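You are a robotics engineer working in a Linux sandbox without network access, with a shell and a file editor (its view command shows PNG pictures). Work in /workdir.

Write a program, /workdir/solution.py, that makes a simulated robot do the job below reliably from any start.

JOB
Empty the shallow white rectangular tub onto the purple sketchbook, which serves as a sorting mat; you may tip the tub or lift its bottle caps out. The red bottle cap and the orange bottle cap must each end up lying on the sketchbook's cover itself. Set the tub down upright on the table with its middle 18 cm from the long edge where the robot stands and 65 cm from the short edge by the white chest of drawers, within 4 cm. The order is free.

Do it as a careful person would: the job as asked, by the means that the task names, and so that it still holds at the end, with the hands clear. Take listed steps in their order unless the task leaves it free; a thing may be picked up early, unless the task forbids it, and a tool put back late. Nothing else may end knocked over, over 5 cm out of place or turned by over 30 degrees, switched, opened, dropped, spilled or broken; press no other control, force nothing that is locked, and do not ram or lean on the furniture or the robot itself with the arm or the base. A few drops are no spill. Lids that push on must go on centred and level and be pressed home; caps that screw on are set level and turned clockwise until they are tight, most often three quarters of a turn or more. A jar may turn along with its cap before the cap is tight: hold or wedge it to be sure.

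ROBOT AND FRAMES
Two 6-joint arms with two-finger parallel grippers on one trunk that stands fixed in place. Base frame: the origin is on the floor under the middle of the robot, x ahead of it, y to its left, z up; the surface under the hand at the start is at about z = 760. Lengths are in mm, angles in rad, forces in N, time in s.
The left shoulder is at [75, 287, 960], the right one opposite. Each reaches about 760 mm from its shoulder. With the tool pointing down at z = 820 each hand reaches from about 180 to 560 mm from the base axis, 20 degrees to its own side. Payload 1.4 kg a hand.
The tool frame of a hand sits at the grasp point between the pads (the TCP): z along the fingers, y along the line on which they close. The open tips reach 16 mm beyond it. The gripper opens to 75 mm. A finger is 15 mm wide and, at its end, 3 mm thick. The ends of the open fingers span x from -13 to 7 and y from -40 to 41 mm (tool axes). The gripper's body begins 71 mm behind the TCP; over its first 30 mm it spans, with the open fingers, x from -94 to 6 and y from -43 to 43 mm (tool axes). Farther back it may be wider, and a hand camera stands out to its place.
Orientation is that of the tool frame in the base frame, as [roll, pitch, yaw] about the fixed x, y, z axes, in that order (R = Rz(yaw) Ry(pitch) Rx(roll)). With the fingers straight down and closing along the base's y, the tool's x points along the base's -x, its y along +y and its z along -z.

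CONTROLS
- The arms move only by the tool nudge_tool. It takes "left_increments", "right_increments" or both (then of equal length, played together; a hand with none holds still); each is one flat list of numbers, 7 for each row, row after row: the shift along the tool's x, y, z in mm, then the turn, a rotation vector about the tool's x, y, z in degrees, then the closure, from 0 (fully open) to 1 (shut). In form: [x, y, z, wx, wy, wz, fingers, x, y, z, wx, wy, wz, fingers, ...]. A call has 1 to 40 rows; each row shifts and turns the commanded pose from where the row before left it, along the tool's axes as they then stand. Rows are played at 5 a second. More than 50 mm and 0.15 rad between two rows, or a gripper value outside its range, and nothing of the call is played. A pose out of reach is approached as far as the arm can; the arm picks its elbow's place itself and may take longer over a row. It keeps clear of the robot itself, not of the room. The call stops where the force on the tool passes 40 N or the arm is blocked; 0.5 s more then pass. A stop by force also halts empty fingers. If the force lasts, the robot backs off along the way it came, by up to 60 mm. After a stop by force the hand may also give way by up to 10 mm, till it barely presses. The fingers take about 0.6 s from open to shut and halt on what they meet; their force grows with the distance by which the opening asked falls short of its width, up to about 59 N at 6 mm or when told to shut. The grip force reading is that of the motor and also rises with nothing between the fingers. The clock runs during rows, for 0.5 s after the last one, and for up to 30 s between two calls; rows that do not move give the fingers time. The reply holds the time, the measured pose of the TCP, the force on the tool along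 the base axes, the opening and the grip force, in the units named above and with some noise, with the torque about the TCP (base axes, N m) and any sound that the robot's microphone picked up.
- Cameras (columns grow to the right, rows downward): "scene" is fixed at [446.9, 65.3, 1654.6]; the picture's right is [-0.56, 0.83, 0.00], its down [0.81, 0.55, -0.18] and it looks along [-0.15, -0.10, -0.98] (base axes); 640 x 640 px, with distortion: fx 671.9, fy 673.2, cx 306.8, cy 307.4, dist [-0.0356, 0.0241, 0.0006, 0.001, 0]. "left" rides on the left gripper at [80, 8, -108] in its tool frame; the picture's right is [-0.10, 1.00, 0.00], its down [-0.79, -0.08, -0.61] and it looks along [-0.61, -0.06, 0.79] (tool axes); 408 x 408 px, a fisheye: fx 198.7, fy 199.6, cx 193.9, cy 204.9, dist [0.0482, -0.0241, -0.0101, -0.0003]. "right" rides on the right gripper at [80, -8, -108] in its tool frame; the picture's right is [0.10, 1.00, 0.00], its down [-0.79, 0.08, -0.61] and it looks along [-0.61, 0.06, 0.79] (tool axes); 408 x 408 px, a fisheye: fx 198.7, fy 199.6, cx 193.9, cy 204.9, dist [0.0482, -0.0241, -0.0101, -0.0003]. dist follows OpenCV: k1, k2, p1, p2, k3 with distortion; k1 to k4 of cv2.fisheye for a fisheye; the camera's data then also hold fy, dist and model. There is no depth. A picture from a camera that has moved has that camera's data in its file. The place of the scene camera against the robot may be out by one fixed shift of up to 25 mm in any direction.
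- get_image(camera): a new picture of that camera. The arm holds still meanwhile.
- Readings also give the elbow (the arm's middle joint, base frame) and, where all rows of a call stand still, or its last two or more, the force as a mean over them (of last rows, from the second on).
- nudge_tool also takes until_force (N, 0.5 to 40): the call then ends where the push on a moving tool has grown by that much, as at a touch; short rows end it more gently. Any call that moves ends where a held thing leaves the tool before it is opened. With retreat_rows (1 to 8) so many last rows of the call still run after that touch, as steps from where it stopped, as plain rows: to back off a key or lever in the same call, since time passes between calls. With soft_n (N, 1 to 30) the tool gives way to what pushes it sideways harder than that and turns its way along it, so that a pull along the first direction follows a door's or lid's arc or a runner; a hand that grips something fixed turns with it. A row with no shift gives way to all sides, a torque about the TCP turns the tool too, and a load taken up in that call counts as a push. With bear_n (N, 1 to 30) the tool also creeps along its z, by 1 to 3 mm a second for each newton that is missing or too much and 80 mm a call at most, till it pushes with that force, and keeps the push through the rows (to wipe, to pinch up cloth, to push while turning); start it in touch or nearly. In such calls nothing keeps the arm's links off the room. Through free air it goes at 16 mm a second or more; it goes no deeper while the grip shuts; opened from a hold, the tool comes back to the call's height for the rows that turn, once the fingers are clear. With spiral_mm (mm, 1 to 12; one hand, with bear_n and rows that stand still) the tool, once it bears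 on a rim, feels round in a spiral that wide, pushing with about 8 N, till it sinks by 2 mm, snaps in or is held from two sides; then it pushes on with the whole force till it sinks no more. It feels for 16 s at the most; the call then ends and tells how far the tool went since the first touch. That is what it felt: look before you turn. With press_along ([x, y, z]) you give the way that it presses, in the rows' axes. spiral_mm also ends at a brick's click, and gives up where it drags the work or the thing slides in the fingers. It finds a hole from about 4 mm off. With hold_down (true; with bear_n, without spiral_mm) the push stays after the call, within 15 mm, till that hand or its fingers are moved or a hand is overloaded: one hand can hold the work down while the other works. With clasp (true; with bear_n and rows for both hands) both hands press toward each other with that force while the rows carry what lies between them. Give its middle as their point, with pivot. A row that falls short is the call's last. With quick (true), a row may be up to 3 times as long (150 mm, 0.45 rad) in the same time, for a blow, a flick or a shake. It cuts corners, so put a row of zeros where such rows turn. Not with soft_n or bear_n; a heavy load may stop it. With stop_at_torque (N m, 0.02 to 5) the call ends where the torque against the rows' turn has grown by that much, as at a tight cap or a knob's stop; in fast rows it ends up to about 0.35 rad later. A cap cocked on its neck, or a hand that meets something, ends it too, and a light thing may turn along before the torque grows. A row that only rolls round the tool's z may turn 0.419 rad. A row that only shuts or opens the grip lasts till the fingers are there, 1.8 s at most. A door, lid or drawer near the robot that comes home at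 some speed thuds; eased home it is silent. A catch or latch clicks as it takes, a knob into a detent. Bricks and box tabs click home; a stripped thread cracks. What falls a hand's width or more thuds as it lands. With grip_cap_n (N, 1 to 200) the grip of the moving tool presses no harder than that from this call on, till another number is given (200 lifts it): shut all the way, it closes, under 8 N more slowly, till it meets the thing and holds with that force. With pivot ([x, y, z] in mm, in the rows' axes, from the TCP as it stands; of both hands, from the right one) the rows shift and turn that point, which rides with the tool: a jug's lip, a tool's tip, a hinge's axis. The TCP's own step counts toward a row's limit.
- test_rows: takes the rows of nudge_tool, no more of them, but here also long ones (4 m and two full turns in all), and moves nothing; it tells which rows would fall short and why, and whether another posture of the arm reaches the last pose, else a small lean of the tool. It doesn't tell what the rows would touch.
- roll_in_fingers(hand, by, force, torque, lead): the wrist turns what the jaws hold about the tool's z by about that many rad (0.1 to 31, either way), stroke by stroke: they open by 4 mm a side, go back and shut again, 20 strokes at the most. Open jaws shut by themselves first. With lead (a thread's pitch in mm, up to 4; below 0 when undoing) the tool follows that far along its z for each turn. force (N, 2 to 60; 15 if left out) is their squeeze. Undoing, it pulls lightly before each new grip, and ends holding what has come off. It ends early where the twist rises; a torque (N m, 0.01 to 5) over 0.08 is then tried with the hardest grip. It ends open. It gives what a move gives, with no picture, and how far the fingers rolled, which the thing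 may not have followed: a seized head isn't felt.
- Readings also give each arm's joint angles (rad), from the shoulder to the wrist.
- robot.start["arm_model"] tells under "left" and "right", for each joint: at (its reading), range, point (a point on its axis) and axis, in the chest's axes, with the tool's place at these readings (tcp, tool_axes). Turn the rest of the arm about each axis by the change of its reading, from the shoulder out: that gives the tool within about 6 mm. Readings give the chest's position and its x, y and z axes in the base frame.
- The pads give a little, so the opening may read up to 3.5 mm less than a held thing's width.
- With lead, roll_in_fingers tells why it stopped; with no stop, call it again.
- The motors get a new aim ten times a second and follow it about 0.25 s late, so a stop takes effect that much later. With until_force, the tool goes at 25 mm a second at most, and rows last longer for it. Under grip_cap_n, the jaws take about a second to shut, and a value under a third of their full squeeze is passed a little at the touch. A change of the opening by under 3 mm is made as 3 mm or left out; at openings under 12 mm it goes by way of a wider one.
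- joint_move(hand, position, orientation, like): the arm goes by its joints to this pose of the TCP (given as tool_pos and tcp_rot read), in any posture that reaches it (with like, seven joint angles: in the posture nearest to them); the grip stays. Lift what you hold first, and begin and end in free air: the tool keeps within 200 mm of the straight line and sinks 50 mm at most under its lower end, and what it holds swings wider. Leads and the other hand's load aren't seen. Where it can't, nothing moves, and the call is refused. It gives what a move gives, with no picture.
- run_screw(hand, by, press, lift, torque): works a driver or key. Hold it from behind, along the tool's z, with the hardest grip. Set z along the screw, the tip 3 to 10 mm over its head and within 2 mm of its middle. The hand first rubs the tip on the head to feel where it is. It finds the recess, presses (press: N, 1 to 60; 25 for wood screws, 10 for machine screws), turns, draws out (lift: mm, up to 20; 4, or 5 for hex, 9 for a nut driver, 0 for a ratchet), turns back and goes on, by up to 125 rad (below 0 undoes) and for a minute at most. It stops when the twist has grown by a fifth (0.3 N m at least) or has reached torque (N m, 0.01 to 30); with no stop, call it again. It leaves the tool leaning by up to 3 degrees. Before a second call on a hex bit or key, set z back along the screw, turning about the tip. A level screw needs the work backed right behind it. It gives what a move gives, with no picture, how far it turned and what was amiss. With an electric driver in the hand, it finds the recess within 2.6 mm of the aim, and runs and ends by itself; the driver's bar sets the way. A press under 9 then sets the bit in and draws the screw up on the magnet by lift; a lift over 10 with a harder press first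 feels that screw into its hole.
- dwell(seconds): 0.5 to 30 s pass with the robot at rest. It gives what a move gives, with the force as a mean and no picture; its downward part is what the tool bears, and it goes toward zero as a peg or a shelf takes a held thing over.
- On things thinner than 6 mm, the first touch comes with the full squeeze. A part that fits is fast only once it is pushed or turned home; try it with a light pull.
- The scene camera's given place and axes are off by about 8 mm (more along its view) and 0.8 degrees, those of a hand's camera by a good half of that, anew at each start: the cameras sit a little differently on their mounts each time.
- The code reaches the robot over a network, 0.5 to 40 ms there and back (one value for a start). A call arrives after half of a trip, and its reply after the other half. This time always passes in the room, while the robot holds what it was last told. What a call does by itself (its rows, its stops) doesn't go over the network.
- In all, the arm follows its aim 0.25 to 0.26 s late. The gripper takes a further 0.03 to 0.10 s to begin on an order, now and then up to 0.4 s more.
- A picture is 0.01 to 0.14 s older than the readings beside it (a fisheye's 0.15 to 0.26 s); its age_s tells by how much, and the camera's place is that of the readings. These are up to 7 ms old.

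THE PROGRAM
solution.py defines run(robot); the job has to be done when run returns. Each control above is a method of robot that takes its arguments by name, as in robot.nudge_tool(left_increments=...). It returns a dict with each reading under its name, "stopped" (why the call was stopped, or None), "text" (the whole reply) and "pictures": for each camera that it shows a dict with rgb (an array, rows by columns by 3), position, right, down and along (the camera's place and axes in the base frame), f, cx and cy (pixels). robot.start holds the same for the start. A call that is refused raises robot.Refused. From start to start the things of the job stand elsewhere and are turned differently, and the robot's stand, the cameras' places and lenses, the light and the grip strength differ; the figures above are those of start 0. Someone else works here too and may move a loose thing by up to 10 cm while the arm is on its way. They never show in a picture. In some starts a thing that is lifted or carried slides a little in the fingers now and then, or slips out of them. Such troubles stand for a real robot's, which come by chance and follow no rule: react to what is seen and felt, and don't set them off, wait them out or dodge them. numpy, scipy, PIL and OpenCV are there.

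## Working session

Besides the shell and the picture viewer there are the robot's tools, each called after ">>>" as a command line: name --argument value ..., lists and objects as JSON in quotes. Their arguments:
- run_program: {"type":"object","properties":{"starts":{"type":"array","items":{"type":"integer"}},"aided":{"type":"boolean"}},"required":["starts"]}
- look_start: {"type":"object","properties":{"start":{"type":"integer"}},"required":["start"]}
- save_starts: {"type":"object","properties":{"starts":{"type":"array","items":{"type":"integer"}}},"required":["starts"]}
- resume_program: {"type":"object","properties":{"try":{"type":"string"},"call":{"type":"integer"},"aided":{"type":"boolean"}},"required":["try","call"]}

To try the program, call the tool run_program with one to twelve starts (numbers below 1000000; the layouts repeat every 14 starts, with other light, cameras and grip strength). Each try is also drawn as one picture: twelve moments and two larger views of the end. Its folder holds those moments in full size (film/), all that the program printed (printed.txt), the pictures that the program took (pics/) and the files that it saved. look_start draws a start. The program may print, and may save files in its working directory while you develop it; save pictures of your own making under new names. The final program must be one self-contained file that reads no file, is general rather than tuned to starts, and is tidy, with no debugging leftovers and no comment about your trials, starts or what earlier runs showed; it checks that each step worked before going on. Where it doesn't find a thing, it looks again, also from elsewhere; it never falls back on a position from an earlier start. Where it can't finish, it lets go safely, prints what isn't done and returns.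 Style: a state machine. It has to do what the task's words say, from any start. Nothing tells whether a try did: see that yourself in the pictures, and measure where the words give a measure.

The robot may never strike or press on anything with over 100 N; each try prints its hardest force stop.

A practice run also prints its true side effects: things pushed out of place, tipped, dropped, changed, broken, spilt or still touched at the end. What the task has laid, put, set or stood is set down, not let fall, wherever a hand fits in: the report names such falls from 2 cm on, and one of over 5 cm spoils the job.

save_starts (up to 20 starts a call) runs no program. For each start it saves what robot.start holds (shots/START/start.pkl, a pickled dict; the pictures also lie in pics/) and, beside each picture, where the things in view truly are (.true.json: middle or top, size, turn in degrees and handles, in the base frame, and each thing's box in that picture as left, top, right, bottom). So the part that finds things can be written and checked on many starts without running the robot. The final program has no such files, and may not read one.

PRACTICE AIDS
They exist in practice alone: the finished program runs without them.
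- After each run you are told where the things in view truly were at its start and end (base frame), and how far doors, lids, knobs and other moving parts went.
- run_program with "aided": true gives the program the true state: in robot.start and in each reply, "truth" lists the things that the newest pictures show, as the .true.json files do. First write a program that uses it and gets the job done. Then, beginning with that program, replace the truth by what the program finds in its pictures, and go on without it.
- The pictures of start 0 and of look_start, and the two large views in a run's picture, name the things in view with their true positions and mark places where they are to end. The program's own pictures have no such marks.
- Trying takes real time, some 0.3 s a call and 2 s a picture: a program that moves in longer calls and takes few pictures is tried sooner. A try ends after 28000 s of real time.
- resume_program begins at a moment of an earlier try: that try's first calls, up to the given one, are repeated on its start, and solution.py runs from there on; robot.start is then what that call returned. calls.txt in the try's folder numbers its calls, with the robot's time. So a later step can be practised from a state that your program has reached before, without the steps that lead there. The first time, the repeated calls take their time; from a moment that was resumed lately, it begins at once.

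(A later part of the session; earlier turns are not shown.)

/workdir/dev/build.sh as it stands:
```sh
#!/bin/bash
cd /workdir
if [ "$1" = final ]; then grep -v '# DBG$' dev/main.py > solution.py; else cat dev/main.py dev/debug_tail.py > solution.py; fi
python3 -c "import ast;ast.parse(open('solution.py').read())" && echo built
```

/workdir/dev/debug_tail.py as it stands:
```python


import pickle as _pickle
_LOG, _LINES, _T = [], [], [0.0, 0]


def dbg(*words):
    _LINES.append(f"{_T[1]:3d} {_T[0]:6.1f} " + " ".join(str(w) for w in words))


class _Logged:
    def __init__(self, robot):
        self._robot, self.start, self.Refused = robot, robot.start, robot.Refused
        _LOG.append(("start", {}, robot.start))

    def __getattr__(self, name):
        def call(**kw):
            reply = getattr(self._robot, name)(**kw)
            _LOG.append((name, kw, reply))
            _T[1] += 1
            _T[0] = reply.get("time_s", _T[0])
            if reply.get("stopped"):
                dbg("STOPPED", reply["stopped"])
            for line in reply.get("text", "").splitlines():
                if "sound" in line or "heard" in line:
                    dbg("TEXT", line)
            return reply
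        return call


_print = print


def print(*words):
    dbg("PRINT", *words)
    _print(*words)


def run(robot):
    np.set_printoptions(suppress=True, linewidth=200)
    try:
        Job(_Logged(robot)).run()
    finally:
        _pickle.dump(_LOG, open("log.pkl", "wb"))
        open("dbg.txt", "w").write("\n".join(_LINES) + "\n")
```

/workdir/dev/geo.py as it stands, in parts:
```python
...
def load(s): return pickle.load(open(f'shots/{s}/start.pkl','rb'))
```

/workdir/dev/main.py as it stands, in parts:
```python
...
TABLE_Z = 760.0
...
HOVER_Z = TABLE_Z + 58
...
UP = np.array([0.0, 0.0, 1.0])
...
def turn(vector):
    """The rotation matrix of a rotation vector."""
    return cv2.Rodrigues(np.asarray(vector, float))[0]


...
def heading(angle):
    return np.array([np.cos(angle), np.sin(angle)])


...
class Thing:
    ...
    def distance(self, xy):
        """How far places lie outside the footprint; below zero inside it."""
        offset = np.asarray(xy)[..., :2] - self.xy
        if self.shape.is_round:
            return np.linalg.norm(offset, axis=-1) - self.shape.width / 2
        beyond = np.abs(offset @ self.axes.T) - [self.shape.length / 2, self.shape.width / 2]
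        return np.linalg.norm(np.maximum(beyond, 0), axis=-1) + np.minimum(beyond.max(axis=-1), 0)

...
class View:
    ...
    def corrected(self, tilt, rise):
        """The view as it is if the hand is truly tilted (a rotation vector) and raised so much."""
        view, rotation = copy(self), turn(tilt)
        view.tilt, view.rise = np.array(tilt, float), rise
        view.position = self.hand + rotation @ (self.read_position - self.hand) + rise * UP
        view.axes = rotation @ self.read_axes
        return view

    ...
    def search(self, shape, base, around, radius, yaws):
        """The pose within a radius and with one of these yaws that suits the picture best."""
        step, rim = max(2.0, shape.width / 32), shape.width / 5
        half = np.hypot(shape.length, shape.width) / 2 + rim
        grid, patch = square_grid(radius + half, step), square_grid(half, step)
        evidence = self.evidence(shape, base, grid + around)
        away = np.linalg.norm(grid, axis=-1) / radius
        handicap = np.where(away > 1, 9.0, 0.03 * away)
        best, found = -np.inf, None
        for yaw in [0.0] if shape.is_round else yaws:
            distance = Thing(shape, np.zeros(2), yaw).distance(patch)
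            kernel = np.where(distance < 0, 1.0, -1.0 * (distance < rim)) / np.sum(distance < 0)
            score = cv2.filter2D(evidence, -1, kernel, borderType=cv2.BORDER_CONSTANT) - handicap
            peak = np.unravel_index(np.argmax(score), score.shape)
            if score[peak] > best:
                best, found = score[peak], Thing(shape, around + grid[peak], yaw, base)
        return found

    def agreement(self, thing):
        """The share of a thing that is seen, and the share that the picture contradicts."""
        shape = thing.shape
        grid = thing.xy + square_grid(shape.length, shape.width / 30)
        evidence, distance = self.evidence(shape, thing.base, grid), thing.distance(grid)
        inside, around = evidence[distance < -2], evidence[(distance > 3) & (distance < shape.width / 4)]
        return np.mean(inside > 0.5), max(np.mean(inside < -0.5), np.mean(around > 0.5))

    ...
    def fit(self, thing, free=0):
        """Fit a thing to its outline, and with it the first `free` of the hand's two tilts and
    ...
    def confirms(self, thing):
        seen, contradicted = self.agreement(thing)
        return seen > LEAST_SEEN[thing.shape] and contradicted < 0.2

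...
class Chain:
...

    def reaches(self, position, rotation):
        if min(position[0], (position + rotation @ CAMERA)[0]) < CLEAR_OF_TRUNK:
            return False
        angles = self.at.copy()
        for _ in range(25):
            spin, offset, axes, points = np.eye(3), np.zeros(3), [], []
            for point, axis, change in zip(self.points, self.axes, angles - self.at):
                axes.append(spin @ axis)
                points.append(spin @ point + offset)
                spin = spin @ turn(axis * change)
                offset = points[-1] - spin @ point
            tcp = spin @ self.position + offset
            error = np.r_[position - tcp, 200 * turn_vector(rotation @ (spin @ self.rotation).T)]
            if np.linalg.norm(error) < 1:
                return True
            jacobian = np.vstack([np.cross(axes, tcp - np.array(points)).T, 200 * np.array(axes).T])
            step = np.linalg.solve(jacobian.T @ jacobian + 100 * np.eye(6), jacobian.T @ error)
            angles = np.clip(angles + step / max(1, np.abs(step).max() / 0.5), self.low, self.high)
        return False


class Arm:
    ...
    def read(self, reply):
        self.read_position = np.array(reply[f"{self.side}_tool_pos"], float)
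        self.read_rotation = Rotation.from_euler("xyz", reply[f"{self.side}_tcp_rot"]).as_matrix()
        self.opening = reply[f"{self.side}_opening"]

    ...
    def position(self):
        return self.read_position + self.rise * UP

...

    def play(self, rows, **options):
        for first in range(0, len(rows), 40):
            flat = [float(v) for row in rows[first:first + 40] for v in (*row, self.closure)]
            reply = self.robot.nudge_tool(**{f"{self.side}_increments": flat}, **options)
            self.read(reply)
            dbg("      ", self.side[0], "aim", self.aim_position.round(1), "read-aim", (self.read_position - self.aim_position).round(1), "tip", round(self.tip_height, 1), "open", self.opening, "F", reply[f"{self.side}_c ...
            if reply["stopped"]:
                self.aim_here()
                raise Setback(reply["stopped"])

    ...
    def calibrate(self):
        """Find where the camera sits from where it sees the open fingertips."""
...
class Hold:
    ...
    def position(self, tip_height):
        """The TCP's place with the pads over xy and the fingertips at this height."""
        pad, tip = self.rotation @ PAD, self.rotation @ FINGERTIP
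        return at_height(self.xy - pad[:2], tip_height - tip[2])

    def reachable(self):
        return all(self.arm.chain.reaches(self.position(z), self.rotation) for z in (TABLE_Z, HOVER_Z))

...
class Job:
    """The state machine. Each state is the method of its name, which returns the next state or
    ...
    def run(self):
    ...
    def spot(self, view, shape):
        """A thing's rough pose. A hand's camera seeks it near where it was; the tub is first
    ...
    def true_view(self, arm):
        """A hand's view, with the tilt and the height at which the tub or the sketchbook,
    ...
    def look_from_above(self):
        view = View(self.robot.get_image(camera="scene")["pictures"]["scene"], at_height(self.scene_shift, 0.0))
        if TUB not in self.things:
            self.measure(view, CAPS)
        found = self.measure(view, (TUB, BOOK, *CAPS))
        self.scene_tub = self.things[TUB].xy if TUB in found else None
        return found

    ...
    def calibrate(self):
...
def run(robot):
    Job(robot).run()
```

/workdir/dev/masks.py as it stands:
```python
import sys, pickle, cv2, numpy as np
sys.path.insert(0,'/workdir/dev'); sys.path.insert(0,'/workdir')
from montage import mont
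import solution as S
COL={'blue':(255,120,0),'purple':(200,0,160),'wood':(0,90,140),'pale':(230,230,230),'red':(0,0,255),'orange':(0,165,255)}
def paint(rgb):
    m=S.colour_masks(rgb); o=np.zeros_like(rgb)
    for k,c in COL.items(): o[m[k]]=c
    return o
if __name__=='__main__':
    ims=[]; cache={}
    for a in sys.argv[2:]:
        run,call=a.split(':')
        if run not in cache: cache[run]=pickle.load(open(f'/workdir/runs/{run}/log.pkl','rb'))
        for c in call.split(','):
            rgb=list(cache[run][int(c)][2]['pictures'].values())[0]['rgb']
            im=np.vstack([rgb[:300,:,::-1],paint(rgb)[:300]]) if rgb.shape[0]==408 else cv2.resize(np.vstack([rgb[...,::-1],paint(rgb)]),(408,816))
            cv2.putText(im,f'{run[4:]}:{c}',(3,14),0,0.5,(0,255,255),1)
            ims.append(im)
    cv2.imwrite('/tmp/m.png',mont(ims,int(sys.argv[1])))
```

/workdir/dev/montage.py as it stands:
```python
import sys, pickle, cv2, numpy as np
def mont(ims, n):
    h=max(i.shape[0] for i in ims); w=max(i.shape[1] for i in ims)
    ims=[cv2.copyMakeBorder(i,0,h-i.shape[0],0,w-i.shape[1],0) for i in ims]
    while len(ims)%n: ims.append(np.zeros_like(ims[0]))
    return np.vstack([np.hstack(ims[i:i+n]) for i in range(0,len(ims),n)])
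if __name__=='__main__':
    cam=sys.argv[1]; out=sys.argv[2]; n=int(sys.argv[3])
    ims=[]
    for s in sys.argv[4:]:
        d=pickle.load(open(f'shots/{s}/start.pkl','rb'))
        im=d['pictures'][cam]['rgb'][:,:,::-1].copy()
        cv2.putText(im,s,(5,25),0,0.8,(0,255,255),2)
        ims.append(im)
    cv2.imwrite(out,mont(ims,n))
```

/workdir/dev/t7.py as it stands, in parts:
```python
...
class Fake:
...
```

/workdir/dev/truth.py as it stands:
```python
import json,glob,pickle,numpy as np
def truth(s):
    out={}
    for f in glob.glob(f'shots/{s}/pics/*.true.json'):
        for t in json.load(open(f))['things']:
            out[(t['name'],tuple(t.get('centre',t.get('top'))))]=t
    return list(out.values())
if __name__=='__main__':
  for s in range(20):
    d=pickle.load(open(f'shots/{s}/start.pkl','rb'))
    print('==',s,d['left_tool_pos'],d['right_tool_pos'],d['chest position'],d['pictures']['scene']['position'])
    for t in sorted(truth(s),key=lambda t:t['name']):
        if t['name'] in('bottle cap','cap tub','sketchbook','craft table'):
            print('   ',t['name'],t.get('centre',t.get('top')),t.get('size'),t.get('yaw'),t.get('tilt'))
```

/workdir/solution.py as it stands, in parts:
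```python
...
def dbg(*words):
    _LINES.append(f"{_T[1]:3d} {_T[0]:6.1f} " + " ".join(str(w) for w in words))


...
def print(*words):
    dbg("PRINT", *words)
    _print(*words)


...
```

```bash
cd /workdir && python3 - <<'EOF'
s=open('dev/main.py').read()
def rep(a,b):
    global s
    assert s.count(a)==1,(s.count(a),a)
    s=s.replace(a,b)
rep('9.0, 0.03 * away)','9.0, 0.15 * away)')
rep('''        return all(self.arm.chain.reaches(self.position(z), self.rotation) for z in (TABLE_Z, HOVER_Z))''','''        return all(self.arm.reaches(self.position(z), self.rotation) for z in (HOVER_Z, TABLE_Z))''')
rep('''    def play(self, rows, **options):''','''    def reaches(self, position, rotation):
        return self.chain.reaches(position - self.rise * UP, turn(-self.tilt) @ rotation)

    def play(self, rows, **options):''')
open('dev/main.py','w').write(s)
EOF
dev/build.sh
cat > dev/t8.py <<'EOF'
"""Basin of the tilt fit: start it from a wrong tilt."""
import sys,pickle,re,glob,time; sys.path.insert(0,'/workdir'); sys.path.insert(0,'/workdir/dev')
import solution as S, numpy as np
from multiprocessing import Pool
from t7 import Fake
np.set_printoptions(precision=1,suppress=True,linewidth=200)
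def one(run):
    log=pickle.load(open(run+'/log.pkl','rb')); lines=open(run+'/dbg.txt').read().splitlines()
    F=Fake(log[0][2]); J=S.Job(F); out=[]; rng=np.random.default_rng(0)
    looks={int(l.split()[0]) for l in lines if re.search(r'measured (left|right|True)|under the hand',l)}
    first=min(i for i,e in enumerate(log) if e[0]=='get_image' and e[1]['camera']=='scene'); cal=set()
    for i,(name,kw,rep) in enumerate(log[1:],1):
        if name=='nudge_tool':
            for a in J.arms:
                if f'{a.side}_increments' in kw: a.read(rep)
        else:
            F.next=rep; cam=kw['camera']
            if cam=='scene': J.missing={S.TUB,S.BOOK,*S.CAPS}-J.look_from_above()
            else:
                a=getattr(J,cam)
                if i<first and cam not in cal:
                    if a.calibrate(): cal.add(cam)
                elif i in looks:
                    shape=min((S.TUB,S.BOOK),key=lambda s:J.things[s].distance(a.pad))
                    if J.things[shape].distance(a.pad)>30: continue
                    v=J.true_view(a); ref,_=v.fit(J.spot(v,shape))
                    for deg in (6,9,12):
                        t=v.tilt+np.r_[np.radians(deg)*S.heading(rng.uniform(0,6.3)),0]
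                        tr=v.corrected(t,v.rise+(rng.normal(0,5) if shape is S.TUB else 0)); th,w=tr.fit(J.spot(tr,shape),free=3 if shape is S.TUB else 2)
                        out.append((shape.name,deg,np.degrees(np.linalg.norm(w.tilt-v.tilt))<1,bool(w.confirms(th)),np.degrees(np.linalg.norm(w.tilt-v.tilt)).round(1),np.round(w.agreement(th),2),run[5:],i))
    return out
if __name__=='__main__':
    runs=[r for p in sys.argv[1:] for r in sorted(glob.glob('runs/'+p))]
    with Pool(2) as p: res=sum(p.map(one,runs),[])
    from collections import Counter
    for k,v in sorted(Counter(r[:4] for r in res).items()): print(k,v)
    for r in res:
        if not r[2] and r[3] and r[1]<12: print(r)
EOF
OMP_NUM_THREADS=1 python3 dev/t8.py '008_*'
```

```text
built
('sketchbook', 6, np.False_, True) 1
('sketchbook', 6, np.True_, True) 24
('sketchbook', 9, np.False_, False) 2
('sketchbook', 9, np.False_, True) 5
('sketchbook', 9, np.True_, True) 18
('sketchbook', 12, np.False_, False) 4
('sketchbook', 12, np.False_, True) 8
('sketchbook', 12, np.True_, True) 13
('tub', 6, np.False_, True) 1
('tub', 6, np.True_, True) 47
('tub', 9, np.False_, True) 2
('tub', 9, np.True_, True) 46
('tub', 12, np.False_, True) 3
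('tub', 12, np.True_, True) 45
('sketchbook', 9, np.False_, True, np.float64(1.8), array([0.8, 0. ]), '008_start11', 78)
('sketchbook', 6, np.False_, True, np.float64(1.7), array([0.7, 0.2]), '008_start12', 45)
('sketchbook', 9, np.False_, True, np.float64(3.9), array([0.8, 0. ]), '008_start13', 75)
('sketchbook', 9, np.False_, True, np.float64(4.0), array([0.8, 0.1]), '008_start14', 41)
('sketchbook', 9, np.False_, True, np.float64(5.6), array([0.7, 0.1]), '008_start4', 69)
('tub', 9, np.False_, True, np.float64(11.6), array([0.8, 0.1]), '008_start6', 88)
('tub', 6, np.False_, True, np.float64(1.2), array([0.8, 0. ]), '008_start9', 59)
('tub', 9, np.False_, True, np.float64(1.2), array([0.8, 0. ]), '008_start9', 59)
('sketchbook', 9, np.False_, True, np.float64(1.9), array([0.7, 0.1]), '008_start9', 73)
```

```bash
cd /workdir && ls runs; python3 - <<'EOF'
import pickle,glob
for run in sorted(glob.glob('runs/00[1-5]*')):
    try: log=pickle.load(open(run+'/log.pkl','rb'))
    except Exception as e: print(run,'no log'); continue
    last={}; 
    for i,e in enumerate(log):
        rep=[x for x in (e if isinstance(e,(tuple,list)) else e.values()) if isinstance(x,dict) and ('truth' in x or 'time_s' in x)]
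        if not rep: continue
        rep=rep[0]
        if 'left_tool_pos' in rep: pos=(rep.get('time_s'),rep['left_tool_pos'],rep['right_tool_pos'])
        tr=rep.get('truth') or []
        if isinstance(tr,dict): tr=tr.get('things',[])
        for t in tr:
            if t['name'] in('sketchbook','cap tub'):
                c=t['centre']
                if t['name'] in last and abs(c[0]-last[t['name']][0][0])+abs(c[1]-last[t['name']][0][1])>15: print(run,i,t['name'],last[t['name']],'->',c,t.get('yaw'),pos)
                last[t['name']]=(c,t.get('yaw'),pos)
EOF
```

```text
002_start0
005_start0
005_start1
005_start2
005_start27
005_start3
005_start5
005_start7
005_start9
006_start0
007_start1
007_start2
007_start5
007_start8
008_start10
008_start11
008_start12
008_start13
008_start14
008_start15
008_start16
008_start3
008_start4
008_start6
008_start7
008_start9Traceback (most recent call last):
  File "<stdin>", line 17, in <module>
NameError: name 'pos' is not defined. Did you mean: 'pow'?
```

```bash
cd /workdir && python3 - <<'EOF'
import pickle,glob
for run in sorted(glob.glob('runs/00[1-5]*')):
    log=pickle.load(open(run+'/log.pkl','rb'))
    last={}; pos=None
    if run.endswith('002_start0'): print(type(log[0]), [ (type(x), list(x)[:8] if isinstance(x,dict) else x) for x in (log[1] if not isinstance(log[1],dict) else log[1].values())][:6])
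    for i,e in enumerate(log):
        ds=[x for x in (e if isinstance(e,(tuple,list)) else [e]+list(e.values())) if isinstance(x,dict)]
        for rep in ds:
            if 'left_tool_pos' in rep: pos=(rep.get('time_s'),rep['left_tool_pos'],rep['right_tool_pos'])
            tr=rep.get('truth') or []
            if isinstance(tr,dict): tr=tr.get('things',[])
            for t in tr:
                if t['name'] in('sketchbook','cap tub'):
                    c=t['centre']
                    if t['name'] in last and abs(c[0]-last[t['name']][0][0])+abs(c[1]-last[t['name']][0][1])>15: print(run,i,t['name'],last[t['name']],'->',c,t.get('yaw'),pos)
                    last[t['name']]=(c,t.get('yaw'),pos)
EOF
cat runs/002_start0/calls.txt | head -n 30 | tr '\n' ';'
```

```text
<class 'tuple'> [(<class 'str'>, 'clear'), (<class 'str'>, 'scene'), (<class 'dict'>, ['stopped', 'text', 'taken', 'truth', 'pictures'])]
runs/005_start0 9 sketchbook ([581.0, 72.0, 766.0], 171.0, None) -> [656.0, 50.0, 766.0] 171.0 None
1 2.2 s nudge_tool;2 2.2 s get_image;3 5.2 s nudge_tool;4 5.2 s get_image;5 5.3 s get_image;6 6.0 s nudge_tool;7 6.8 s nudge_tool;8 7.5 s nudge_tool;9 9.5 s nudge_tool;10 9.5 s get_image;11 11.8 s nudge_tool;12 11.9 s get_image;13 12.7 s nudge_tool;14 13.4 s nudge_tool;15 14.2 s nudge_tool;16 14.9 s nudge_tool;17 15.6 s nudge_tool;18 16.4 s nudge_tool;19 17.1 s nudge_tool;20 17.9 s nudge_tool;21 18.6 s nudge_tool;22 19.4 s nudge_tool;23 20.1 s nudge_tool;24 20.9 s nudge_tool;25 21.6 s nudge_tool;26 22.4 s nudge_tool;27 23.1 s nudge_tool;28 23.9 s nudge_tool;29 24.6 s nudge_tool;30 25.4 s nudge_tool;
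```

```bash
cd /workdir && cat runs/005_start0/calls.txt | head -n 14 | tr '\n' ';'; echo; python3 - <<'EOF'
import pickle,re
log=pickle.load(open('runs/005_start0/log.pkl','rb'))
for i,e in enumerate(log[:11]):
    d=[x for x in e if isinstance(x,dict)][-1]
    print(i,[x for x in e if isinstance(x,str)],[ (t['name'],t['centre']) for t in d.get('truth',[]) if t['name'] in('sketchbook',)], re.findall(r'left_tool_pos: .*',d.get('text',''))[:1], [ (k,[round(v) for v in p['position']]) for k,p in d.get('pictures',{}).items()])
EOF
grep -n "def run" -A45 runs/005_start0/solution.py | head -n 70
```

```text
1 1.8 s nudge_tool;2 3.9 s nudge_tool;3 4.0 s get_image;4 4.0 s get_image;5 4.1 s get_image;6 5.6 s nudge_tool;7 6.4 s nudge_tool;8 6.4 s get_image;9 8.6 s nudge_tool;10 9.7 s nudge_tool;11 10.4 s nudge_tool;12 10.5 s get_image;13 11.4 s nudge_tool;14 12.2 s nudge_tool;
34:def run(robot):
35-    L=Arm(robot,'left'); R=Arm(robot,'right')
36-    tr={t['name']+(str(int(t['size'][0])) if t['name']=='bottle cap' else ''):np.array(t.get('centre',t.get('top'))) for t in robot.start['truth']}
37-    R.go([260,-330,950],tool(0,0),step=35); L.go([260,330,950],tool(0,0),step=35)
38-    snap(robot,'scene','park'); snap(robot,'left','park',L); snap(robot,'right','park',R)
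39-    tub=tr['cap tub']; cx,cy=tub[0]-150,tub[1]+420
40-    settle(L,[cx+60,cy-30,815]); snap(robot,'left','corner',L)
41-    cap=tr['bottle cap30']
42-    L.go([cap[0],cap[1]+100,850],tool(0,20),.25,step=35)
43-    settle(L,[cap[0],cap[1],830]); snap(robot,'left','hover',L)
44-    settle(L,[cap[0],cap[1],792]); snap(robot,'left','low',L)
45-    touch(L); snap(robot,'left','touch',L)
46-    L.go([cap[0],cap[1],840])
47-    b=tr['sketchbook']
48-    settle(L,[b[0]-35,b[1]+30,822]); snap(robot,'left','book',L); snap(robot,'scene','book')
49-    settle(L,[b[0]-35,b[1]+30,803]); touch(L); snap(robot,'left','booktouch',L)
50-    L.go(L.pos+[0,0,50]); L.go([300,330,900],tool(0,0),step=35)
51-    R.go([tub[0],tub[1]-150,860],tool(0,20),.4,step=35)
52-    settle(R,[tub[0],tub[1]-75,830]); snap(robot,'right','hover',R)
53-    settle(R,[tub[0]+30,tub[1]-305,795]); touch(R); snap(robot,'right','touch',R)
54-    R.go([330,-40,850],tool(0,0),0,step=35); L.go([290,130,930],tool(0,0),0,step=35); snap(robot,'right','side',R); LOG[-1]['other']=(L.pos,L.rot)
55-    pickle.dump(LOG,open('log.pkl','wb'))Traceback (most recent call last):
  File "<stdin>", line 4, in <module>
IndexError: list index out of range
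```

```bash
cd /workdir && python3 - <<'EOF'
import pickle,re
log=pickle.load(open('runs/005_start0/log.pkl','rb'))
for i,d in enumerate(log[:13]):
    r=[x for x in d.values() if isinstance(x,dict) and 'truth' in x]
    tr=d.get('truth') or (r[0]['truth'] if r else [])
    print(i,[x for x in d.values() if isinstance(x,str)][:2],[ (t['name'],t['centre']) for t in tr if t['name'] in('sketchbook',)], d.get('pos'))
EOF
```

```text
0 ['park', 'scene'] [('sketchbook', [581.0, 72.0, 766.0])] None
1 ['park', 'left'] [('sketchbook', [581.0, 72.0, 766.0])] [259.4 331.8 951.4]
2 ['park', 'right'] [('sketchbook', [581.0, 72.0, 766.0])] [ 260.6 -329.1  950. ]
3 ['corner', 'left'] [('sketchbook', [581.0, 72.0, 766.0])] [291.5 421.7 814.9]
4 ['hover', 'left'] [('sketchbook', [581.0, 72.0, 766.0])] [370.4  60.4 830.5]
5 ['low', 'left'] [('sketchbook', [581.0, 72.0, 766.0])] [370.5  59.7 792. ]
6 ['touch', 'left'] [('sketchbook', [581.0, 72.0, 766.0])] [370.5  59.8 778.5]
7 ['book', 'left'] [('sketchbook', [581.0, 72.0, 766.0])] [547.6 101.3 824.9]
8 ['book', 'scene'] [('sketchbook', [581.0, 72.0, 766.0])] None
9 ['booktouch', 'left'] [('sketchbook', [656.0, 50.0, 766.0])] [545.2 101.7 775.7]
10 ['hover', 'right'] [('sketchbook', [656.0, 50.0, 766.0])] [379.5 -44.3 830.8]
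11 ['touch', 'right'] [('sketchbook', [656.0, 50.0, 766.0])] [ 409.1 -275.4  780.4]
12 ['side', 'right'] [('sketchbook', [656.0, 50.0, 766.0])] [333.3 -42.3 852.9]
```

>>> run_program --starts '[12,6,17,18,19,20]'

```text
start 12: the program ran to its end; ended at 137 s after 116 calls; force stops 0; side effects: none; picture: runs/009_start12/film.png
truly, at the start (base frame, mm): bottle cap middle [370.0, 60.0, 768.0], turned -90.0 degrees; sketchbook middle [597.0, 101.0, 766.0], turned 1.0 degrees; bottle cap middle [380.0, 0.0, 770.0], turned -90.0 degrees; cap tub middle [380.0, 30.0, 775.0], turned -90.0 degrees; craft table top [630.0, -300.0, 760.0], turned -90.0 degrees; bottle cap middle [570.0, -100.0, 766.0], turned -90.0 degrees; postcard-size canvas board middle [565.0, 325.0, 762.0], turned -95.0 degrees; paint jar lid middle [640.0, -85.0, 765.0], turned -70.0 degrees; violet paint jar middle [605.0, -317.0, 779.0], turned -98.0 degrees; grass painting middle [611.0, -301.0, 760.0], its own corners [[537.0, -197.0, 760.0], [540.0, -408.0, 760.0], [688.0, -405.0, 760.0], [687.0, -195.0, 760.0]], 100% lying open; wide flat paintbrush middle [563.0, -421.0, 794.0], turned 66.0 degrees; mixing cup middle [583.0, -387.0, 775.0], turned -90.0 degrees; paint jar lid middle [715.0, -115.0, 794.0], turned -80.0 degrees
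truly, at the end (base frame, mm): bottle cap middle [567.0, 162.0, 779.0], turned -61.0 degrees; sketchbook middle [597.0, 101.0, 766.0], turned 1.0 degrees; bottle cap middle [570.0, 84.0, 781.0], turned -47.0 degrees; cap tub middle [405.0, -217.0, 775.0], turned -91.0 degrees; craft table top [630.0, -300.0, 760.0], turned -90.0 degrees; wide flat paintbrush middle [563.0, -421.0, 794.0], turned 66.0 degrees; postcard-size canvas board middle [565.0, 325.0, 762.0], turned -95.0 degrees; mixing cup middle [583.0, -387.0, 775.0], turned -90.0 degrees; violet paint jar middle [605.0, -317.0, 779.0], turned -98.0 degrees; grass painting middle [611.0, -301.0, 760.0], its own corners [[537.0, -197.0, 760.0], [540.0, -408.0, 760.0], [688.0, -405.0, 760.0], [687.0, -195.0, 760.0]], 100% lying open; bottle cap middle [570.0, -100.0, 766.0], turned -90.0 degrees; sketch pen middle [670.0, 346.0, 765.0], turned 5.0 degrees
truly, parts that move: pen drawer slides from 0 (shut) to 320 (open) mm: 0 at the start, 0 to 0 on the way, 0 at the end; desk fan speed dial turns from 0 (shut) to 120 (open) degrees: 0 at the start, 0 to 0 on the way, 0 at the end; desk fan vanes turns from 0 (shut) to 180 (open) degrees: 0 at the start, 0 to 0 on the way, 0 at the end
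the tub's place is at [ 407. -207.]
done: both caps lie on the sketchbook, the tub stands 0 mm from its place

start 6: the program ran to its end; ended at 135 s after 114 calls; force stops 0; side effects: none; picture: runs/009_start6/film.png
truly, at the start (base frame, mm): bottle cap middle [370.0, 110.0, 768.0], turned -90.0 degrees; sketchbook middle [570.0, 121.0, 766.0], turned 92.0 degrees; bottle cap middle [380.0, 50.0, 770.0], turned -90.0 degrees; cap tub middle [380.0, 80.0, 775.0], turned -90.0 degrees; craft table top [630.0, -250.0, 760.0], turned -90.0 degrees; bottle cap middle [570.0, -50.0, 766.0], turned -90.0 degrees; postcard-size canvas board middle [565.0, 375.0, 762.0], turned -95.0 degrees; paint jar lid middle [640.0, -35.0, 765.0], turned -70.0 degrees; violet paint jar middle [605.0, -267.0, 779.0], turned -98.0 degrees; grass painting middle [611.0, -250.0, 760.0], its own corners [[537.0, -147.0, 760.0], [540.0, -358.0, 760.0], [688.0, -354.0, 760.0], [687.0, -145.0, 760.0]], 100% lying open; mixing cup middle [583.0, -337.0, 775.0], turned -90.0 degrees; wide flat paintbrush middle [563.0, -371.0, 794.0], turned 66.0 degrees; paint jar lid middle [715.0, -65.0, 794.0], turned -80.0 degrees; white paint jar middle [715.0, -65.0, 779.0], turned -80.0 degrees; sketch pen middle [670.0, 396.0, 765.0], turned 5.0 degrees
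truly, at the end (base frame, mm): bottle cap middle [506.0, 144.0, 779.0], turned -60.0 degrees; sketchbook middle [570.0, 121.0, 766.0], turned 92.0 degrees; bottle cap middle [577.0, 160.0, 781.0], turned -56.0 degrees; cap tub middle [413.0, -132.0, 775.0], turned -89.0 degrees; craft table top [630.0, -250.0, 760.0], turned -90.0 degrees; wide flat paintbrush middle [563.0, -371.0, 794.0], turned 66.0 degrees; postcard-size canvas board middle [565.0, 375.0, 762.0], turned -95.0 degrees; mixing cup middle [583.0, -337.0, 775.0], turned -90.0 degrees; violet paint jar middle [605.0, -267.0, 779.0], turned -98.0 degrees; grass painting middle [611.0, -250.0, 760.0], its own corners [[537.0, -147.0, 760.0], [540.0, -358.0, 760.0], [688.0, -354.0, 760.0], [687.0, -145.0, 760.0]], 100% lying open; spare mixing cup middle [610.0, -555.0, 775.0], turned -50.0 degrees
truly, parts that move: pen drawer slides from 0 (shut) to 320 (open) mm: 0 at the start, 0 to 0 on the way, 0 at the end; desk fan speed dial turns from 0 (shut) to 120 (open) degrees: 0 at the start, 0 to 0 on the way, 0 at the end
the tub's place is at [ 402. -150.]
done: both caps lie on the sketchbook, the tub stands 6 mm from its place

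start 17: the program ran to its end; ended at 137 s after 114 calls; force stops 0; side effects: none; picture: runs/009_start17/film.png
truly, at the start (base frame, mm): bottle cap middle [370.0, 160.0, 768.0], turned -90.0 degrees; sketchbook middle [582.0, 176.0, 766.0], turned -1.0 degrees; bottle cap middle [380.0, 100.0, 770.0], turned -90.0 degrees; cap tub middle [380.0, 130.0, 775.0], turned -90.0 degrees; craft table top [630.0, -200.0, 760.0], turned -90.0 degrees; bottle cap middle [570.0, 0.0, 766.0], turned -90.0 degrees; postcard-size canvas board middle [565.0, 425.0, 762.0], turned -95.0 degrees; violet paint jar middle [605.0, -217.0, 779.0], turned -98.0 degrees; paint jar lid middle [640.0, 15.0, 765.0], turned -70.0 degrees; grass painting middle [611.0, -200.0, 760.0], its own corners [[537.0, -97.0, 760.0], [540.0, -308.0, 760.0], [688.0, -304.0, 760.0], [687.0, -95.0, 760.0]], 100% lying open; wide flat paintbrush middle [563.0, -321.0, 794.0], turned 66.0 degrees; mixing cup middle [583.0, -287.0, 775.0], turned -90.0 degrees
truly, at the end (base frame, mm): bottle cap middle [560.0, 213.0, 779.0], turned -101.0 degrees; sketchbook middle [582.0, 176.0, 766.0], turned -1.0 degrees; bottle cap middle [558.0, 136.0, 781.0], turned -88.0 degrees; cap tub middle [411.0, -94.0, 775.0], turned -89.0 degrees; craft table top [630.0, -200.0, 760.0], turned -90.0 degrees; wide flat paintbrush middle [563.0, -321.0, 794.0], turned 66.0 degrees; postcard-size canvas board middle [565.0, 425.0, 762.0], turned -95.0 degrees; mixing cup middle [583.0, -287.0, 775.0], turned -90.0 degrees; violet paint jar middle [605.0, -217.0, 779.0], turned -98.0 degrees; grass painting middle [611.0, -200.0, 760.0], its own corners [[537.0, -97.0, 760.0], [540.0,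 -308.0, 760.0], [688.0, -304.0, 760.0], [687.0, -95.0, 760.0]], 100% lying open; spare mixing cup middle [610.0, -505.0, 775.0], turned -50.0 degrees
truly, parts that move: pen drawer slides from 0 (shut) to 320 (open) mm: 0 at the start, 0 to 0 on the way, 0 at the end; desk fan speed dial turns from 0 (shut) to 120 (open) degrees: 0 at the start, 0 to 0 on the way, 0 at the end
the tub's place is at [406. -96.]
done: both caps lie on the sketchbook, the tub stands 3 mm from its place

start 18: the program ran to its end; ended at 143 s after 117 calls; force stops 0; side effects: none; picture: runs/009_start18/film.png
truly, at the start (base frame, mm): bottle cap middle [370.0, 160.0, 768.0], turned -90.0 degrees; sketchbook middle [573.0, 190.0, 766.0], turned 2.0 degrees; bottle cap middle [380.0, 100.0, 770.0], turned -90.0 degrees; cap tub middle [380.0, 130.0, 775.0], turned -90.0 degrees; craft table top [630.0, -200.0, 760.0], turned -90.0 degrees; bottle cap middle [570.0, 0.0, 766.0], turned -90.0 degrees; postcard-size canvas board middle [565.0, 425.0, 762.0], turned -95.0 degrees; paint jar lid middle [640.0, 15.0, 765.0], turned -70.0 degrees; violet paint jar middle [605.0, -217.0, 779.0], turned -98.0 degrees; grass painting middle [611.0, -200.0, 760.0], its own corners [[537.0, -97.0, 760.0], [540.0, -308.0, 760.0], [688.0, -304.0, 760.0], [687.0, -95.0, 760.0]], 100% lying open
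truly, at the end (base frame, mm): bottle cap middle [542.0, 247.0, 779.0], turned -90.0 degrees; sketchbook middle [573.0, 190.0, 766.0], turned 2.0 degrees; bottle cap middle [542.0, 185.0, 781.0], turned -44.0 degrees; cap tub middle [412.0, -102.0, 775.0], turned -90.0 degrees; craft table top [630.0, -200.0, 760.0], turned -90.0 degrees; wide flat paintbrush middle [563.0, -321.0, 794.0], turned 66.0 degrees; postcard-size canvas board middle [565.0, 425.0, 762.0], turned -95.0 degrees; mixing cup middle [583.0, -287.0, 775.0], turned -90.0 degrees; violet paint jar middle [605.0, -217.0, 779.0], turned -98.0 degrees; grass painting middle [611.0, -200.0, 760.0], its own corners [[537.0, -97.0, 760.0], [540.0, -308.0, 760.0], [688.0, -304.0, 760.0], [687.0, -95.0, 760.0]], 100% lying open; spare mixing cup middle [610.0, -505.0, 775.0], turned -50.0 degrees
truly, parts that move: pen drawer slides from 0 (shut) to 320 (open) mm: 0 at the start, 0 to 0 on the way, 0 at the end; desk fan speed dial turns from 0 (shut) to 120 (open) degrees: 0 at the start, 0 to 0 on the way, 0 at the end
the tub's place is at [ 407. -102.]
done: both caps lie on the sketchbook, the tub stands 0 mm from its place

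start 19: the program ran to its end; ended at 252 s after 206 calls; force stops 0; side effects: none; picture: runs/009_start19/film.png
truly, at the start (base frame, mm): bottle cap middle [420.0, 110.0, 768.0], turned -90.0 degrees; sketchbook middle [603.0, 106.0, 766.0], turned -177.0 degrees; bottle cap middle [430.0, 50.0, 770.0], turned -90.0 degrees; cap tub middle [430.0, 80.0, 775.0], turned -90.0 degrees; bottle cap middle [620.0, -50.0, 766.0], turned -90.0 degrees; violet paint jar middle [655.0, -267.0, 779.0], turned -98.0 degrees; paint jar lid middle [690.0, -35.0, 765.0], turned -70.0 degrees; grass painting middle [661.0, -250.0, 760.0], its own corners [[587.0, -147.0, 760.0], [590.0, -358.0, 760.0], [738.0, -354.0, 760.0], [737.0, -145.0, 760.0]], 100% lying open; wide flat paintbrush middle [613.0, -371.0, 794.0], turned 66.0 degrees; mixing cup middle [633.0, -337.0, 775.0], turned -90.0 degrees
truly, at the end (base frame, mm): bottle cap middle [560.0, 160.0, 779.0], turned -17.0 degrees; sketchbook middle [603.0, 106.0, 766.0], turned -177.0 degrees; bottle cap middle [569.0, 86.0, 781.0], turned -42.0 degrees; cap tub middle [453.0, -150.0, 775.0], turned -101.0 degrees; craft table top [680.0, -250.0, 760.0], turned -90.0 degrees; wide flat paintbrush middle [613.0, -371.0, 794.0], turned 66.0 degrees; postcard-size canvas board middle [615.0, 375.0, 762.0], turned -95.0 degrees; mixing cup middle [633.0, -337.0, 775.0], turned -90.0 degrees; pen drawer middle [504.0, 130.0, 656.0], slid to 0.0 (shut 0.0, open 320.0); violet paint jar middle [655.0, -267.0, 779.0], turned -98.0 degrees
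truly, parts that move: pen drawer slides from 0 (shut) to 320 (open) mm: 0 at the start, 0 to 0 on the way, 0 at the end; desk fan speed dial turns from 0 (shut) to 120 (open) degrees: 0 at the start, 0 to 0 on the way, 0 at the end; desk fan vanes turns from 0 (shut) to 180 (open) degrees: 0 at the start, 0 to 0 on the way, 0 at the end
the tub's place is at [ 457. -145.]
GRIP_CAP: the red cap isn't in the fingers
GRIP_CAP: the red cap isn't in the fingers
GRIP_CAP: the red cap isn't between the fingers
GRIP_CAP: the orange cap isn't between the fingers
done: both caps lie on the sketchbook, the tub stands 5 mm from its place

start 20: the program ran to its end; ended at 142 s after 120 calls; force stops 0; side effects: none; picture: runs/009_start20/film.png
truly, at the start (base frame, mm): bottle cap middle [370.0, 110.0, 768.0], turned -90.0 degrees; sketchbook middle [570.0, 121.0, 766.0], turned 92.0 degrees; bottle cap middle [380.0, 50.0, 770.0], turned -90.0 degrees; cap tub middle [380.0, 80.0, 775.0], turned -90.0 degrees; craft table top [630.0, -250.0, 760.0], turned -90.0 degrees; bottle cap middle [570.0, -50.0, 766.0], turned -90.0 degrees; paint jar lid middle [640.0, -35.0, 765.0], turned -70.0 degrees; violet paint jar middle [605.0, -267.0, 779.0], turned -98.0 degrees; grass painting middle [611.0, -250.0, 760.0], its own corners [[537.0, -147.0, 760.0], [540.0, -358.0, 760.0], [688.0, -354.0, 760.0], [687.0, -145.0, 760.0]], 100% lying open; wide flat paintbrush middle [563.0, -371.0, 794.0], turned 66.0 degrees; mixing cup middle [583.0, -337.0, 775.0], turned -90.0 degrees; postcard-size canvas board middle [565.0, 375.0, 762.0], turned -95.0 degrees; paint jar lid middle [715.0, -65.0, 794.0], turned -80.0 degrees; white paint jar middle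 [715.0, -65.0, 779.0], turned -80.0 degrees
truly, at the end (base frame, mm): bottle cap middle [501.0, 145.0, 779.0], turned -69.0 degrees; sketchbook middle [570.0, 121.0, 766.0], turned 92.0 degrees; bottle cap middle [577.0, 140.0, 781.0], turned -47.0 degrees; cap tub middle [407.0, -134.0, 775.0], turned -91.0 degrees; craft table top [630.0, -250.0, 760.0], turned -90.0 degrees; wide flat paintbrush middle [563.0, -371.0, 794.0], turned 66.0 degrees; postcard-size canvas board middle [565.0, 375.0, 762.0], turned -95.0 degrees; mixing cup middle [583.0, -337.0, 775.0], turned -90.0 degrees; violet paint jar middle [605.0, -267.0, 779.0], turned -98.0 degrees; grass painting middle [611.0, -250.0, 760.0], its own corners [[537.0, -147.0, 760.0], [540.0, -358.0, 760.0], [688.0, -354.0, 760.0], [687.0, -145.0, 760.0]], 100% lying open; spare mixing cup middle [610.0, -555.0, 775.0], turned -50.0 degrees
truly, parts that move: pen drawer slides from 0 (shut) to 320 (open) mm: 0 at the start, 0 to 0 on the way, 0 at the end; desk fan speed dial turns from 0 (shut) to 120 (open) degrees: 0 at the start, 0 to 0 on the way, 0 at the end
the tub's place is at [ 402. -149.]
done: both caps lie on the sketchbook, the tub stands 1 mm from its place
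```

```bash
cd /workdir && sed -n '/APPROACH_CAP/,$p' runs/009_start19/dbg.txt | head -n 34 | cut -c1-210; grep -E "measured True|touch|PRINT|hold|pinch|held" runs/009_start19/dbg.txt | sed -n '5,40p' | sed -E 's/\(.(sketchbook)[^)]*\),? ?//' | cut -c1-200
```

```text
 19   17.9 -- APPROACH_CAP
 19   17.9    hold left [416.  99.] 0 15 48
 20   23.6        l aim [413.1  99.3 835.3] read-aim [-2.5  0.6  1.5] tip 819.5 open 75.1 F [-4.1, 2.3, 0.2]
 21   24.7        l aim [413.1  99.3 835.3] read-aim [-2.5  0.4  1.5] tip 819.5 open 48.1 F [-3.0, 2.1, 0.8]
 22   24.7    measured True [('tub', [425.0, 67.1], 94, 760.0), ('sketchbook', [543.8, 83.6], 106, 760.0), ('red cap', [405.5, 97.3], 0, 762.0), ('orange cap', [422.0, 39.4], 0, 762.0)] [-3.7  3.2  0. ] -10.2
 22   24.7 -- GRIP_CAP
 23   26.5        l aim [402.4  97.3 837.5] read-aim [-1.8  0.4 -5.5] tip 804.6 open 48.1 F [3.1, -2.5, -0.2]
 24   27.8        l aim [402.4  97.3 801.5] read-aim [ 1.1 -1.8  5.6] tip 779.6 open 48.1 F [0.3, 0.3, 1.8]
 26   28.8        l aim [396.8 100.3 801.5] read-aim [-0.8 -0.3 -1.4] tip 772.6 open 48.1 F [2.0, -0.6, 0.1]
 27   30.1        l aim [396.8 100.3 785.5] read-aim [ 1.9 -1.8  4.3] tip 762.3 open 48.1 F [0.5, -0.3, 1.4]
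 28   31.0        l aim [396.8 100.3 781.5] read-aim [ 1.8 -1.5  5.3] tip 759.3 open 48.1 F [0.0, -0.3, 1.2]
 29   31.9        l aim [396.8 100.3 777.5] read-aim [ 1.8 -1.6  5.6] tip 755.6 open 48.1 F [-0.3, 0.3, 2.8]
 30   32.8        l aim [396.8 100.3 773.5] read-aim [ 1.8 -1.7  9.2] tip 755.2 open 47.8 F [-1.0, -0.2, 4.5]
 31   33.7        l aim [396.8 100.3 769.5] read-aim [ 2.  -2.  12.7] tip 754.7 open 47.8 F [-2.5, 1.8, 7.4]
 32   34.6        l aim [396.8 100.3 777.2] read-aim [ 2.  -2.1  5.7] tip 755.4 open 47.8 F [0.3, 1.0, 3.3]
 33   34.6 touch -6.6 offset [ 4.9  1.5 -1.4]
 34   35.7        l aim [391.7 101.9 791.2] read-aim [ 1.1 -0.3 -5. ] tip 758.7 open 48.1 F [3.1, -1.3, -1.6]
 35   36.6        l aim [391.7 101.9 785.5] read-aim [ 0.7 -0.8 -0.3] tip 757.7 open 48.1 F [2.0, -1.0, 0.5]
 36   37.5        l aim [391.7 101.9 781.5] read-aim [ 0.9 -1.1  2.2] tip 756.2 open 48.1 F [0.5, -0.7, -0.5]
 37   38.5        l aim [391.7 101.9 777.5] read-aim [ 1.8 -1.6  5.9] tip 755.9 open 48.1 F [-0.5, 0.4, 1.5]
 38   39.4        l aim [391.7 101.9 773.5] read-aim [ 2.8 -2.4  9. ] tip 755.0 open 47.8 F [-0.8, 2.1, 5.0]
 39   40.3        l aim [391.7 101.9 769.5] read-aim [ 2.9 -2.4 12.6] tip 754.6 open 47.8 F [-1.6, 2.2, 6.6]
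 40   41.2        l aim [391.7 101.9 777.1] read-aim [ 3.1 -2.3  5.6] tip 755.2 open 47.8 F [-1.8, 2.6, 2.7]
 41   41.2 touch -6.8 offset [ 1.7  0.1 -0.5]
 42   45.1        l aim [391.7 101.9 777.1] read-aim [ 3.7 -2.4  3.8] tip 760.2 open 0.0 F [0.0, -0.1, 1.1]
 42   45.1 PRINT GRIP_CAP: the red cap isn't in the fingers
 42   45.1 -- LET_GO
 43   46.2        l aim [391.7 101.9 777.1] read-aim [ 4.  -1.3  4.4] tip 760.8 open 15.9 F [-0.8, 1.0, 2.7]
 44   47.9        l aim [395.7 100.6 835.7] read-aim [-2.5  2.5 -6.3] tip 808.8 open 15.9 F [-1.7, 1.5, -2.3]
 45   48.8        l aim [398.2  98.1 842. ] read-aim [-0.6  1.5 -4.6] tip 816.7 open 15.9 F [0.0, 0.2, -1.1]
 46   51.4        l aim [260.  340.  953.4] read-aim [ 0.1  0.4 -3.2] tip 930.9 open 15.9 F [-0.7, -0.9, -1.2]
 46   51.4 -- SURVEY
 47   51.4    measured False [('tub', [425.4, 72.0], 86, 760.0), ('sketchbook', [596.9, 93.8], 93, 760.0), ('red cap', [418.5, 101.2], 0, 762.0), ('orange cap', [423.1, 40.9], 0, 762.0)] [0. 0. 0.] 0.0
 47   51.4 -- APPROACH_CAP
 41   41.2 touch -6.8 offset [ 1.7  0.1 -0.5]
 42   45.1 PRINT GRIP_CAP: the red cap isn't in the fingers
 47   51.4    hold left [419. 101.] -30 15 48
 50   58.9    measured True [('tub', [428.3, 75.3], 88, 760.0), ('red cap', [415.8, 105.1], 0, 762.0), ('orange cap', [426.5, 45.5], 0, 762.0)] [-1.8  0.2  0. ] -8.1
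 61   68.9 touch -5.5 offset [ 4.4  1.9 -1.2]
 68   74.8 touch -5.6 offset [ 0.9  0.2 -0.3]
 69   78.8 PRINT GRIP_CAP: the red cap isn't in the fingers
 74   85.0    hold left [425.  93.] -100 15 48
 77   93.5    measured True [('tub', [430.5, 90.6], 82, 760.0), ('red cap', [424.7, 97.3], 0, 762.0), ('orange cap', [426.0, 58.4], 0, 762.0)] [0.8 0.5 0. ] -2.3
 86  101.4 PRINT GRIP_CAP: the red cap isn't between the fingers
 90  108.3    hold left [422.  96.] -70 15 48
 92  114.3    measured True [('tub', [429.4, 89.6], 82, 760.0), ('red cap', [422.0, 95.8], 0, 762.0), ('orange cap', [424.3, 56.8], 0, 762.0)] [1.2 1.  0. ] -2.8
102  123.1 touch -0.6 offset [ 2.1  0.6 -0.6]
107  130.8    measured True [('tub', [443.3, 93.8], 82, 760.0), ('orange cap', [437.3, 61.7], 0, 762.0)] [0.9 0.1 0. ] -2.2
111  135.8 laid red cap [559. 160. 780.] touch 0.8 margin 36.0
117  143.4    hold left [430.  57.] -80 22 49
120  150.4    measured True [('tub', [436.4, 93.0], 81, 760.0), ('red cap', [552.4, 156.5], 0, 773.0), ('orange cap', [429.0, 59.7], 0, 762.0)] [1.6 0.5 0. ] -3.5
130  159.1 touch -0.5 offset [ 3.2 -0.1 -1.3]
136  164.3 PRINT GRIP_CAP: the orange cap isn't between the fingers
140  170.6    hold left [425.  60.] -80 22 49
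142  176.8    measured True [('tub', [434.5, 94.1], 80, 760.0), ('red cap', [552.2, 156.2], 0, 773.0), ('orange cap', [426.5, 61.3], 0, 762.0)] [1.4 0.4 0. ] -3.5
155  188.6 touch -0.4 offset [ 4.3 -1.1 -1.8]
161  193.8 touch -0.6 offset [-0.2  1.5  0.1]
166  201.5    measured True [('tub', [446.8, 96.2], 81, 760.0), ('red cap', [557.9, 156.9], 0, 773.0)] [ 1.4 -0.   0. ] -2.8
170  206.5 laid orange cap [566.  86. 781.] touch 1.6 margin 39.0
176  214.2    hold right [393. 105.] 79 15 34.0
179  219.8    measured True [('tub', [443.5, 112.2], 81, 760.0), ('red cap', [548.1, 167.3], 0, 773.0), ('orange cap', [557.3, 95.1], 0, 773.0)] [-0.5  3.2  0. ] -1.8
187  229.4 pinch 1.1 10.2 [448. 113.] [0.88 0.01] 1.6
193  234.6 held [0.88 0.1 ] [0.88 0.01] 24.9
195  237.1 held [0.83 0.04] [0.88 0.01] 14.1
204  247.8    measured True [('tub', [456.0, -144.5], 81, 760.0)] [0.6 2.1 0. ] -1.0
206  252.0 PRINT done: both caps lie on the sketchbook, the tub stands 5 mm from its place
```

```bash
cd /workdir && python3 dev/masks.py 4 009_start19:3,22,33,41,50,68,86,136 && python3 - <<'EOF'
import cv2
im=cv2.imread('/tmp/m.png'); cv2.imwrite('/tmp/m.png',cv2.resize(im,None,fx=0.85,fy=0.85,interpolation=cv2.INTER_AREA))
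EOF
sed -n 1,12p runs/009_start19/dbg.txt | cut -c1-150
```

```text
  0    0.0 -- CALIBRATE
  1    0.9        l aim [ 291.4  162.7 1005.1] read-aim [0.1 0.2 0. ] tip 989.1 open 75.1 F [0.6, -0.4, 0.0]
  2    3.2        l aim [320. 330. 835.] read-aim [2.5 1.7 6. ] tip 824.9 open 75.1 F [0.2, -0.1, 1.4]
  4    4.2        r aim [320.9 -89.2 946.9] read-aim [0. 0. 0.] tip 930.9 open 75.1 F [-0.4, 0.3, 0.5]
  5    6.5        r aim [ 320. -330.  835.] read-aim [ 2.5 -0.2  2.8] tip 821.7 open 75.1 F [-0.1, 0.8, 1.6]
  6    6.5 -- MEASURE_TABLE
  8    8.2        l aim [314.9 471.7 820. ] read-aim [-0.3 -1.   2.8] tip 806.8 open 75.1 F [-2.3, -2.6, 0.3]
 11   10.2        r aim [ 322.5 -145.3  820. ] read-aim [-2.2  0.8 -1. ] tip 803.0 open 75.1 F [-2.9, -1.3, 0.2]
 12   10.2 PRINT the tub's place is at [ 457. -145.]
 12   10.2 -- SURVEY
 13   11.1        l aim [314.6 470.7 831. ] read-aim [-2.9 -1.8 -4.2] tip 810.9 open 75.1 F [-0.7, -0.7, -1.2]
 14   12.1        l aim [317.5 472.5 835.2] read-aim [-2.9 -1.8 -3.4] tip 815.9 open 75.1 F [-2.6, -0.4, -2.2]
```

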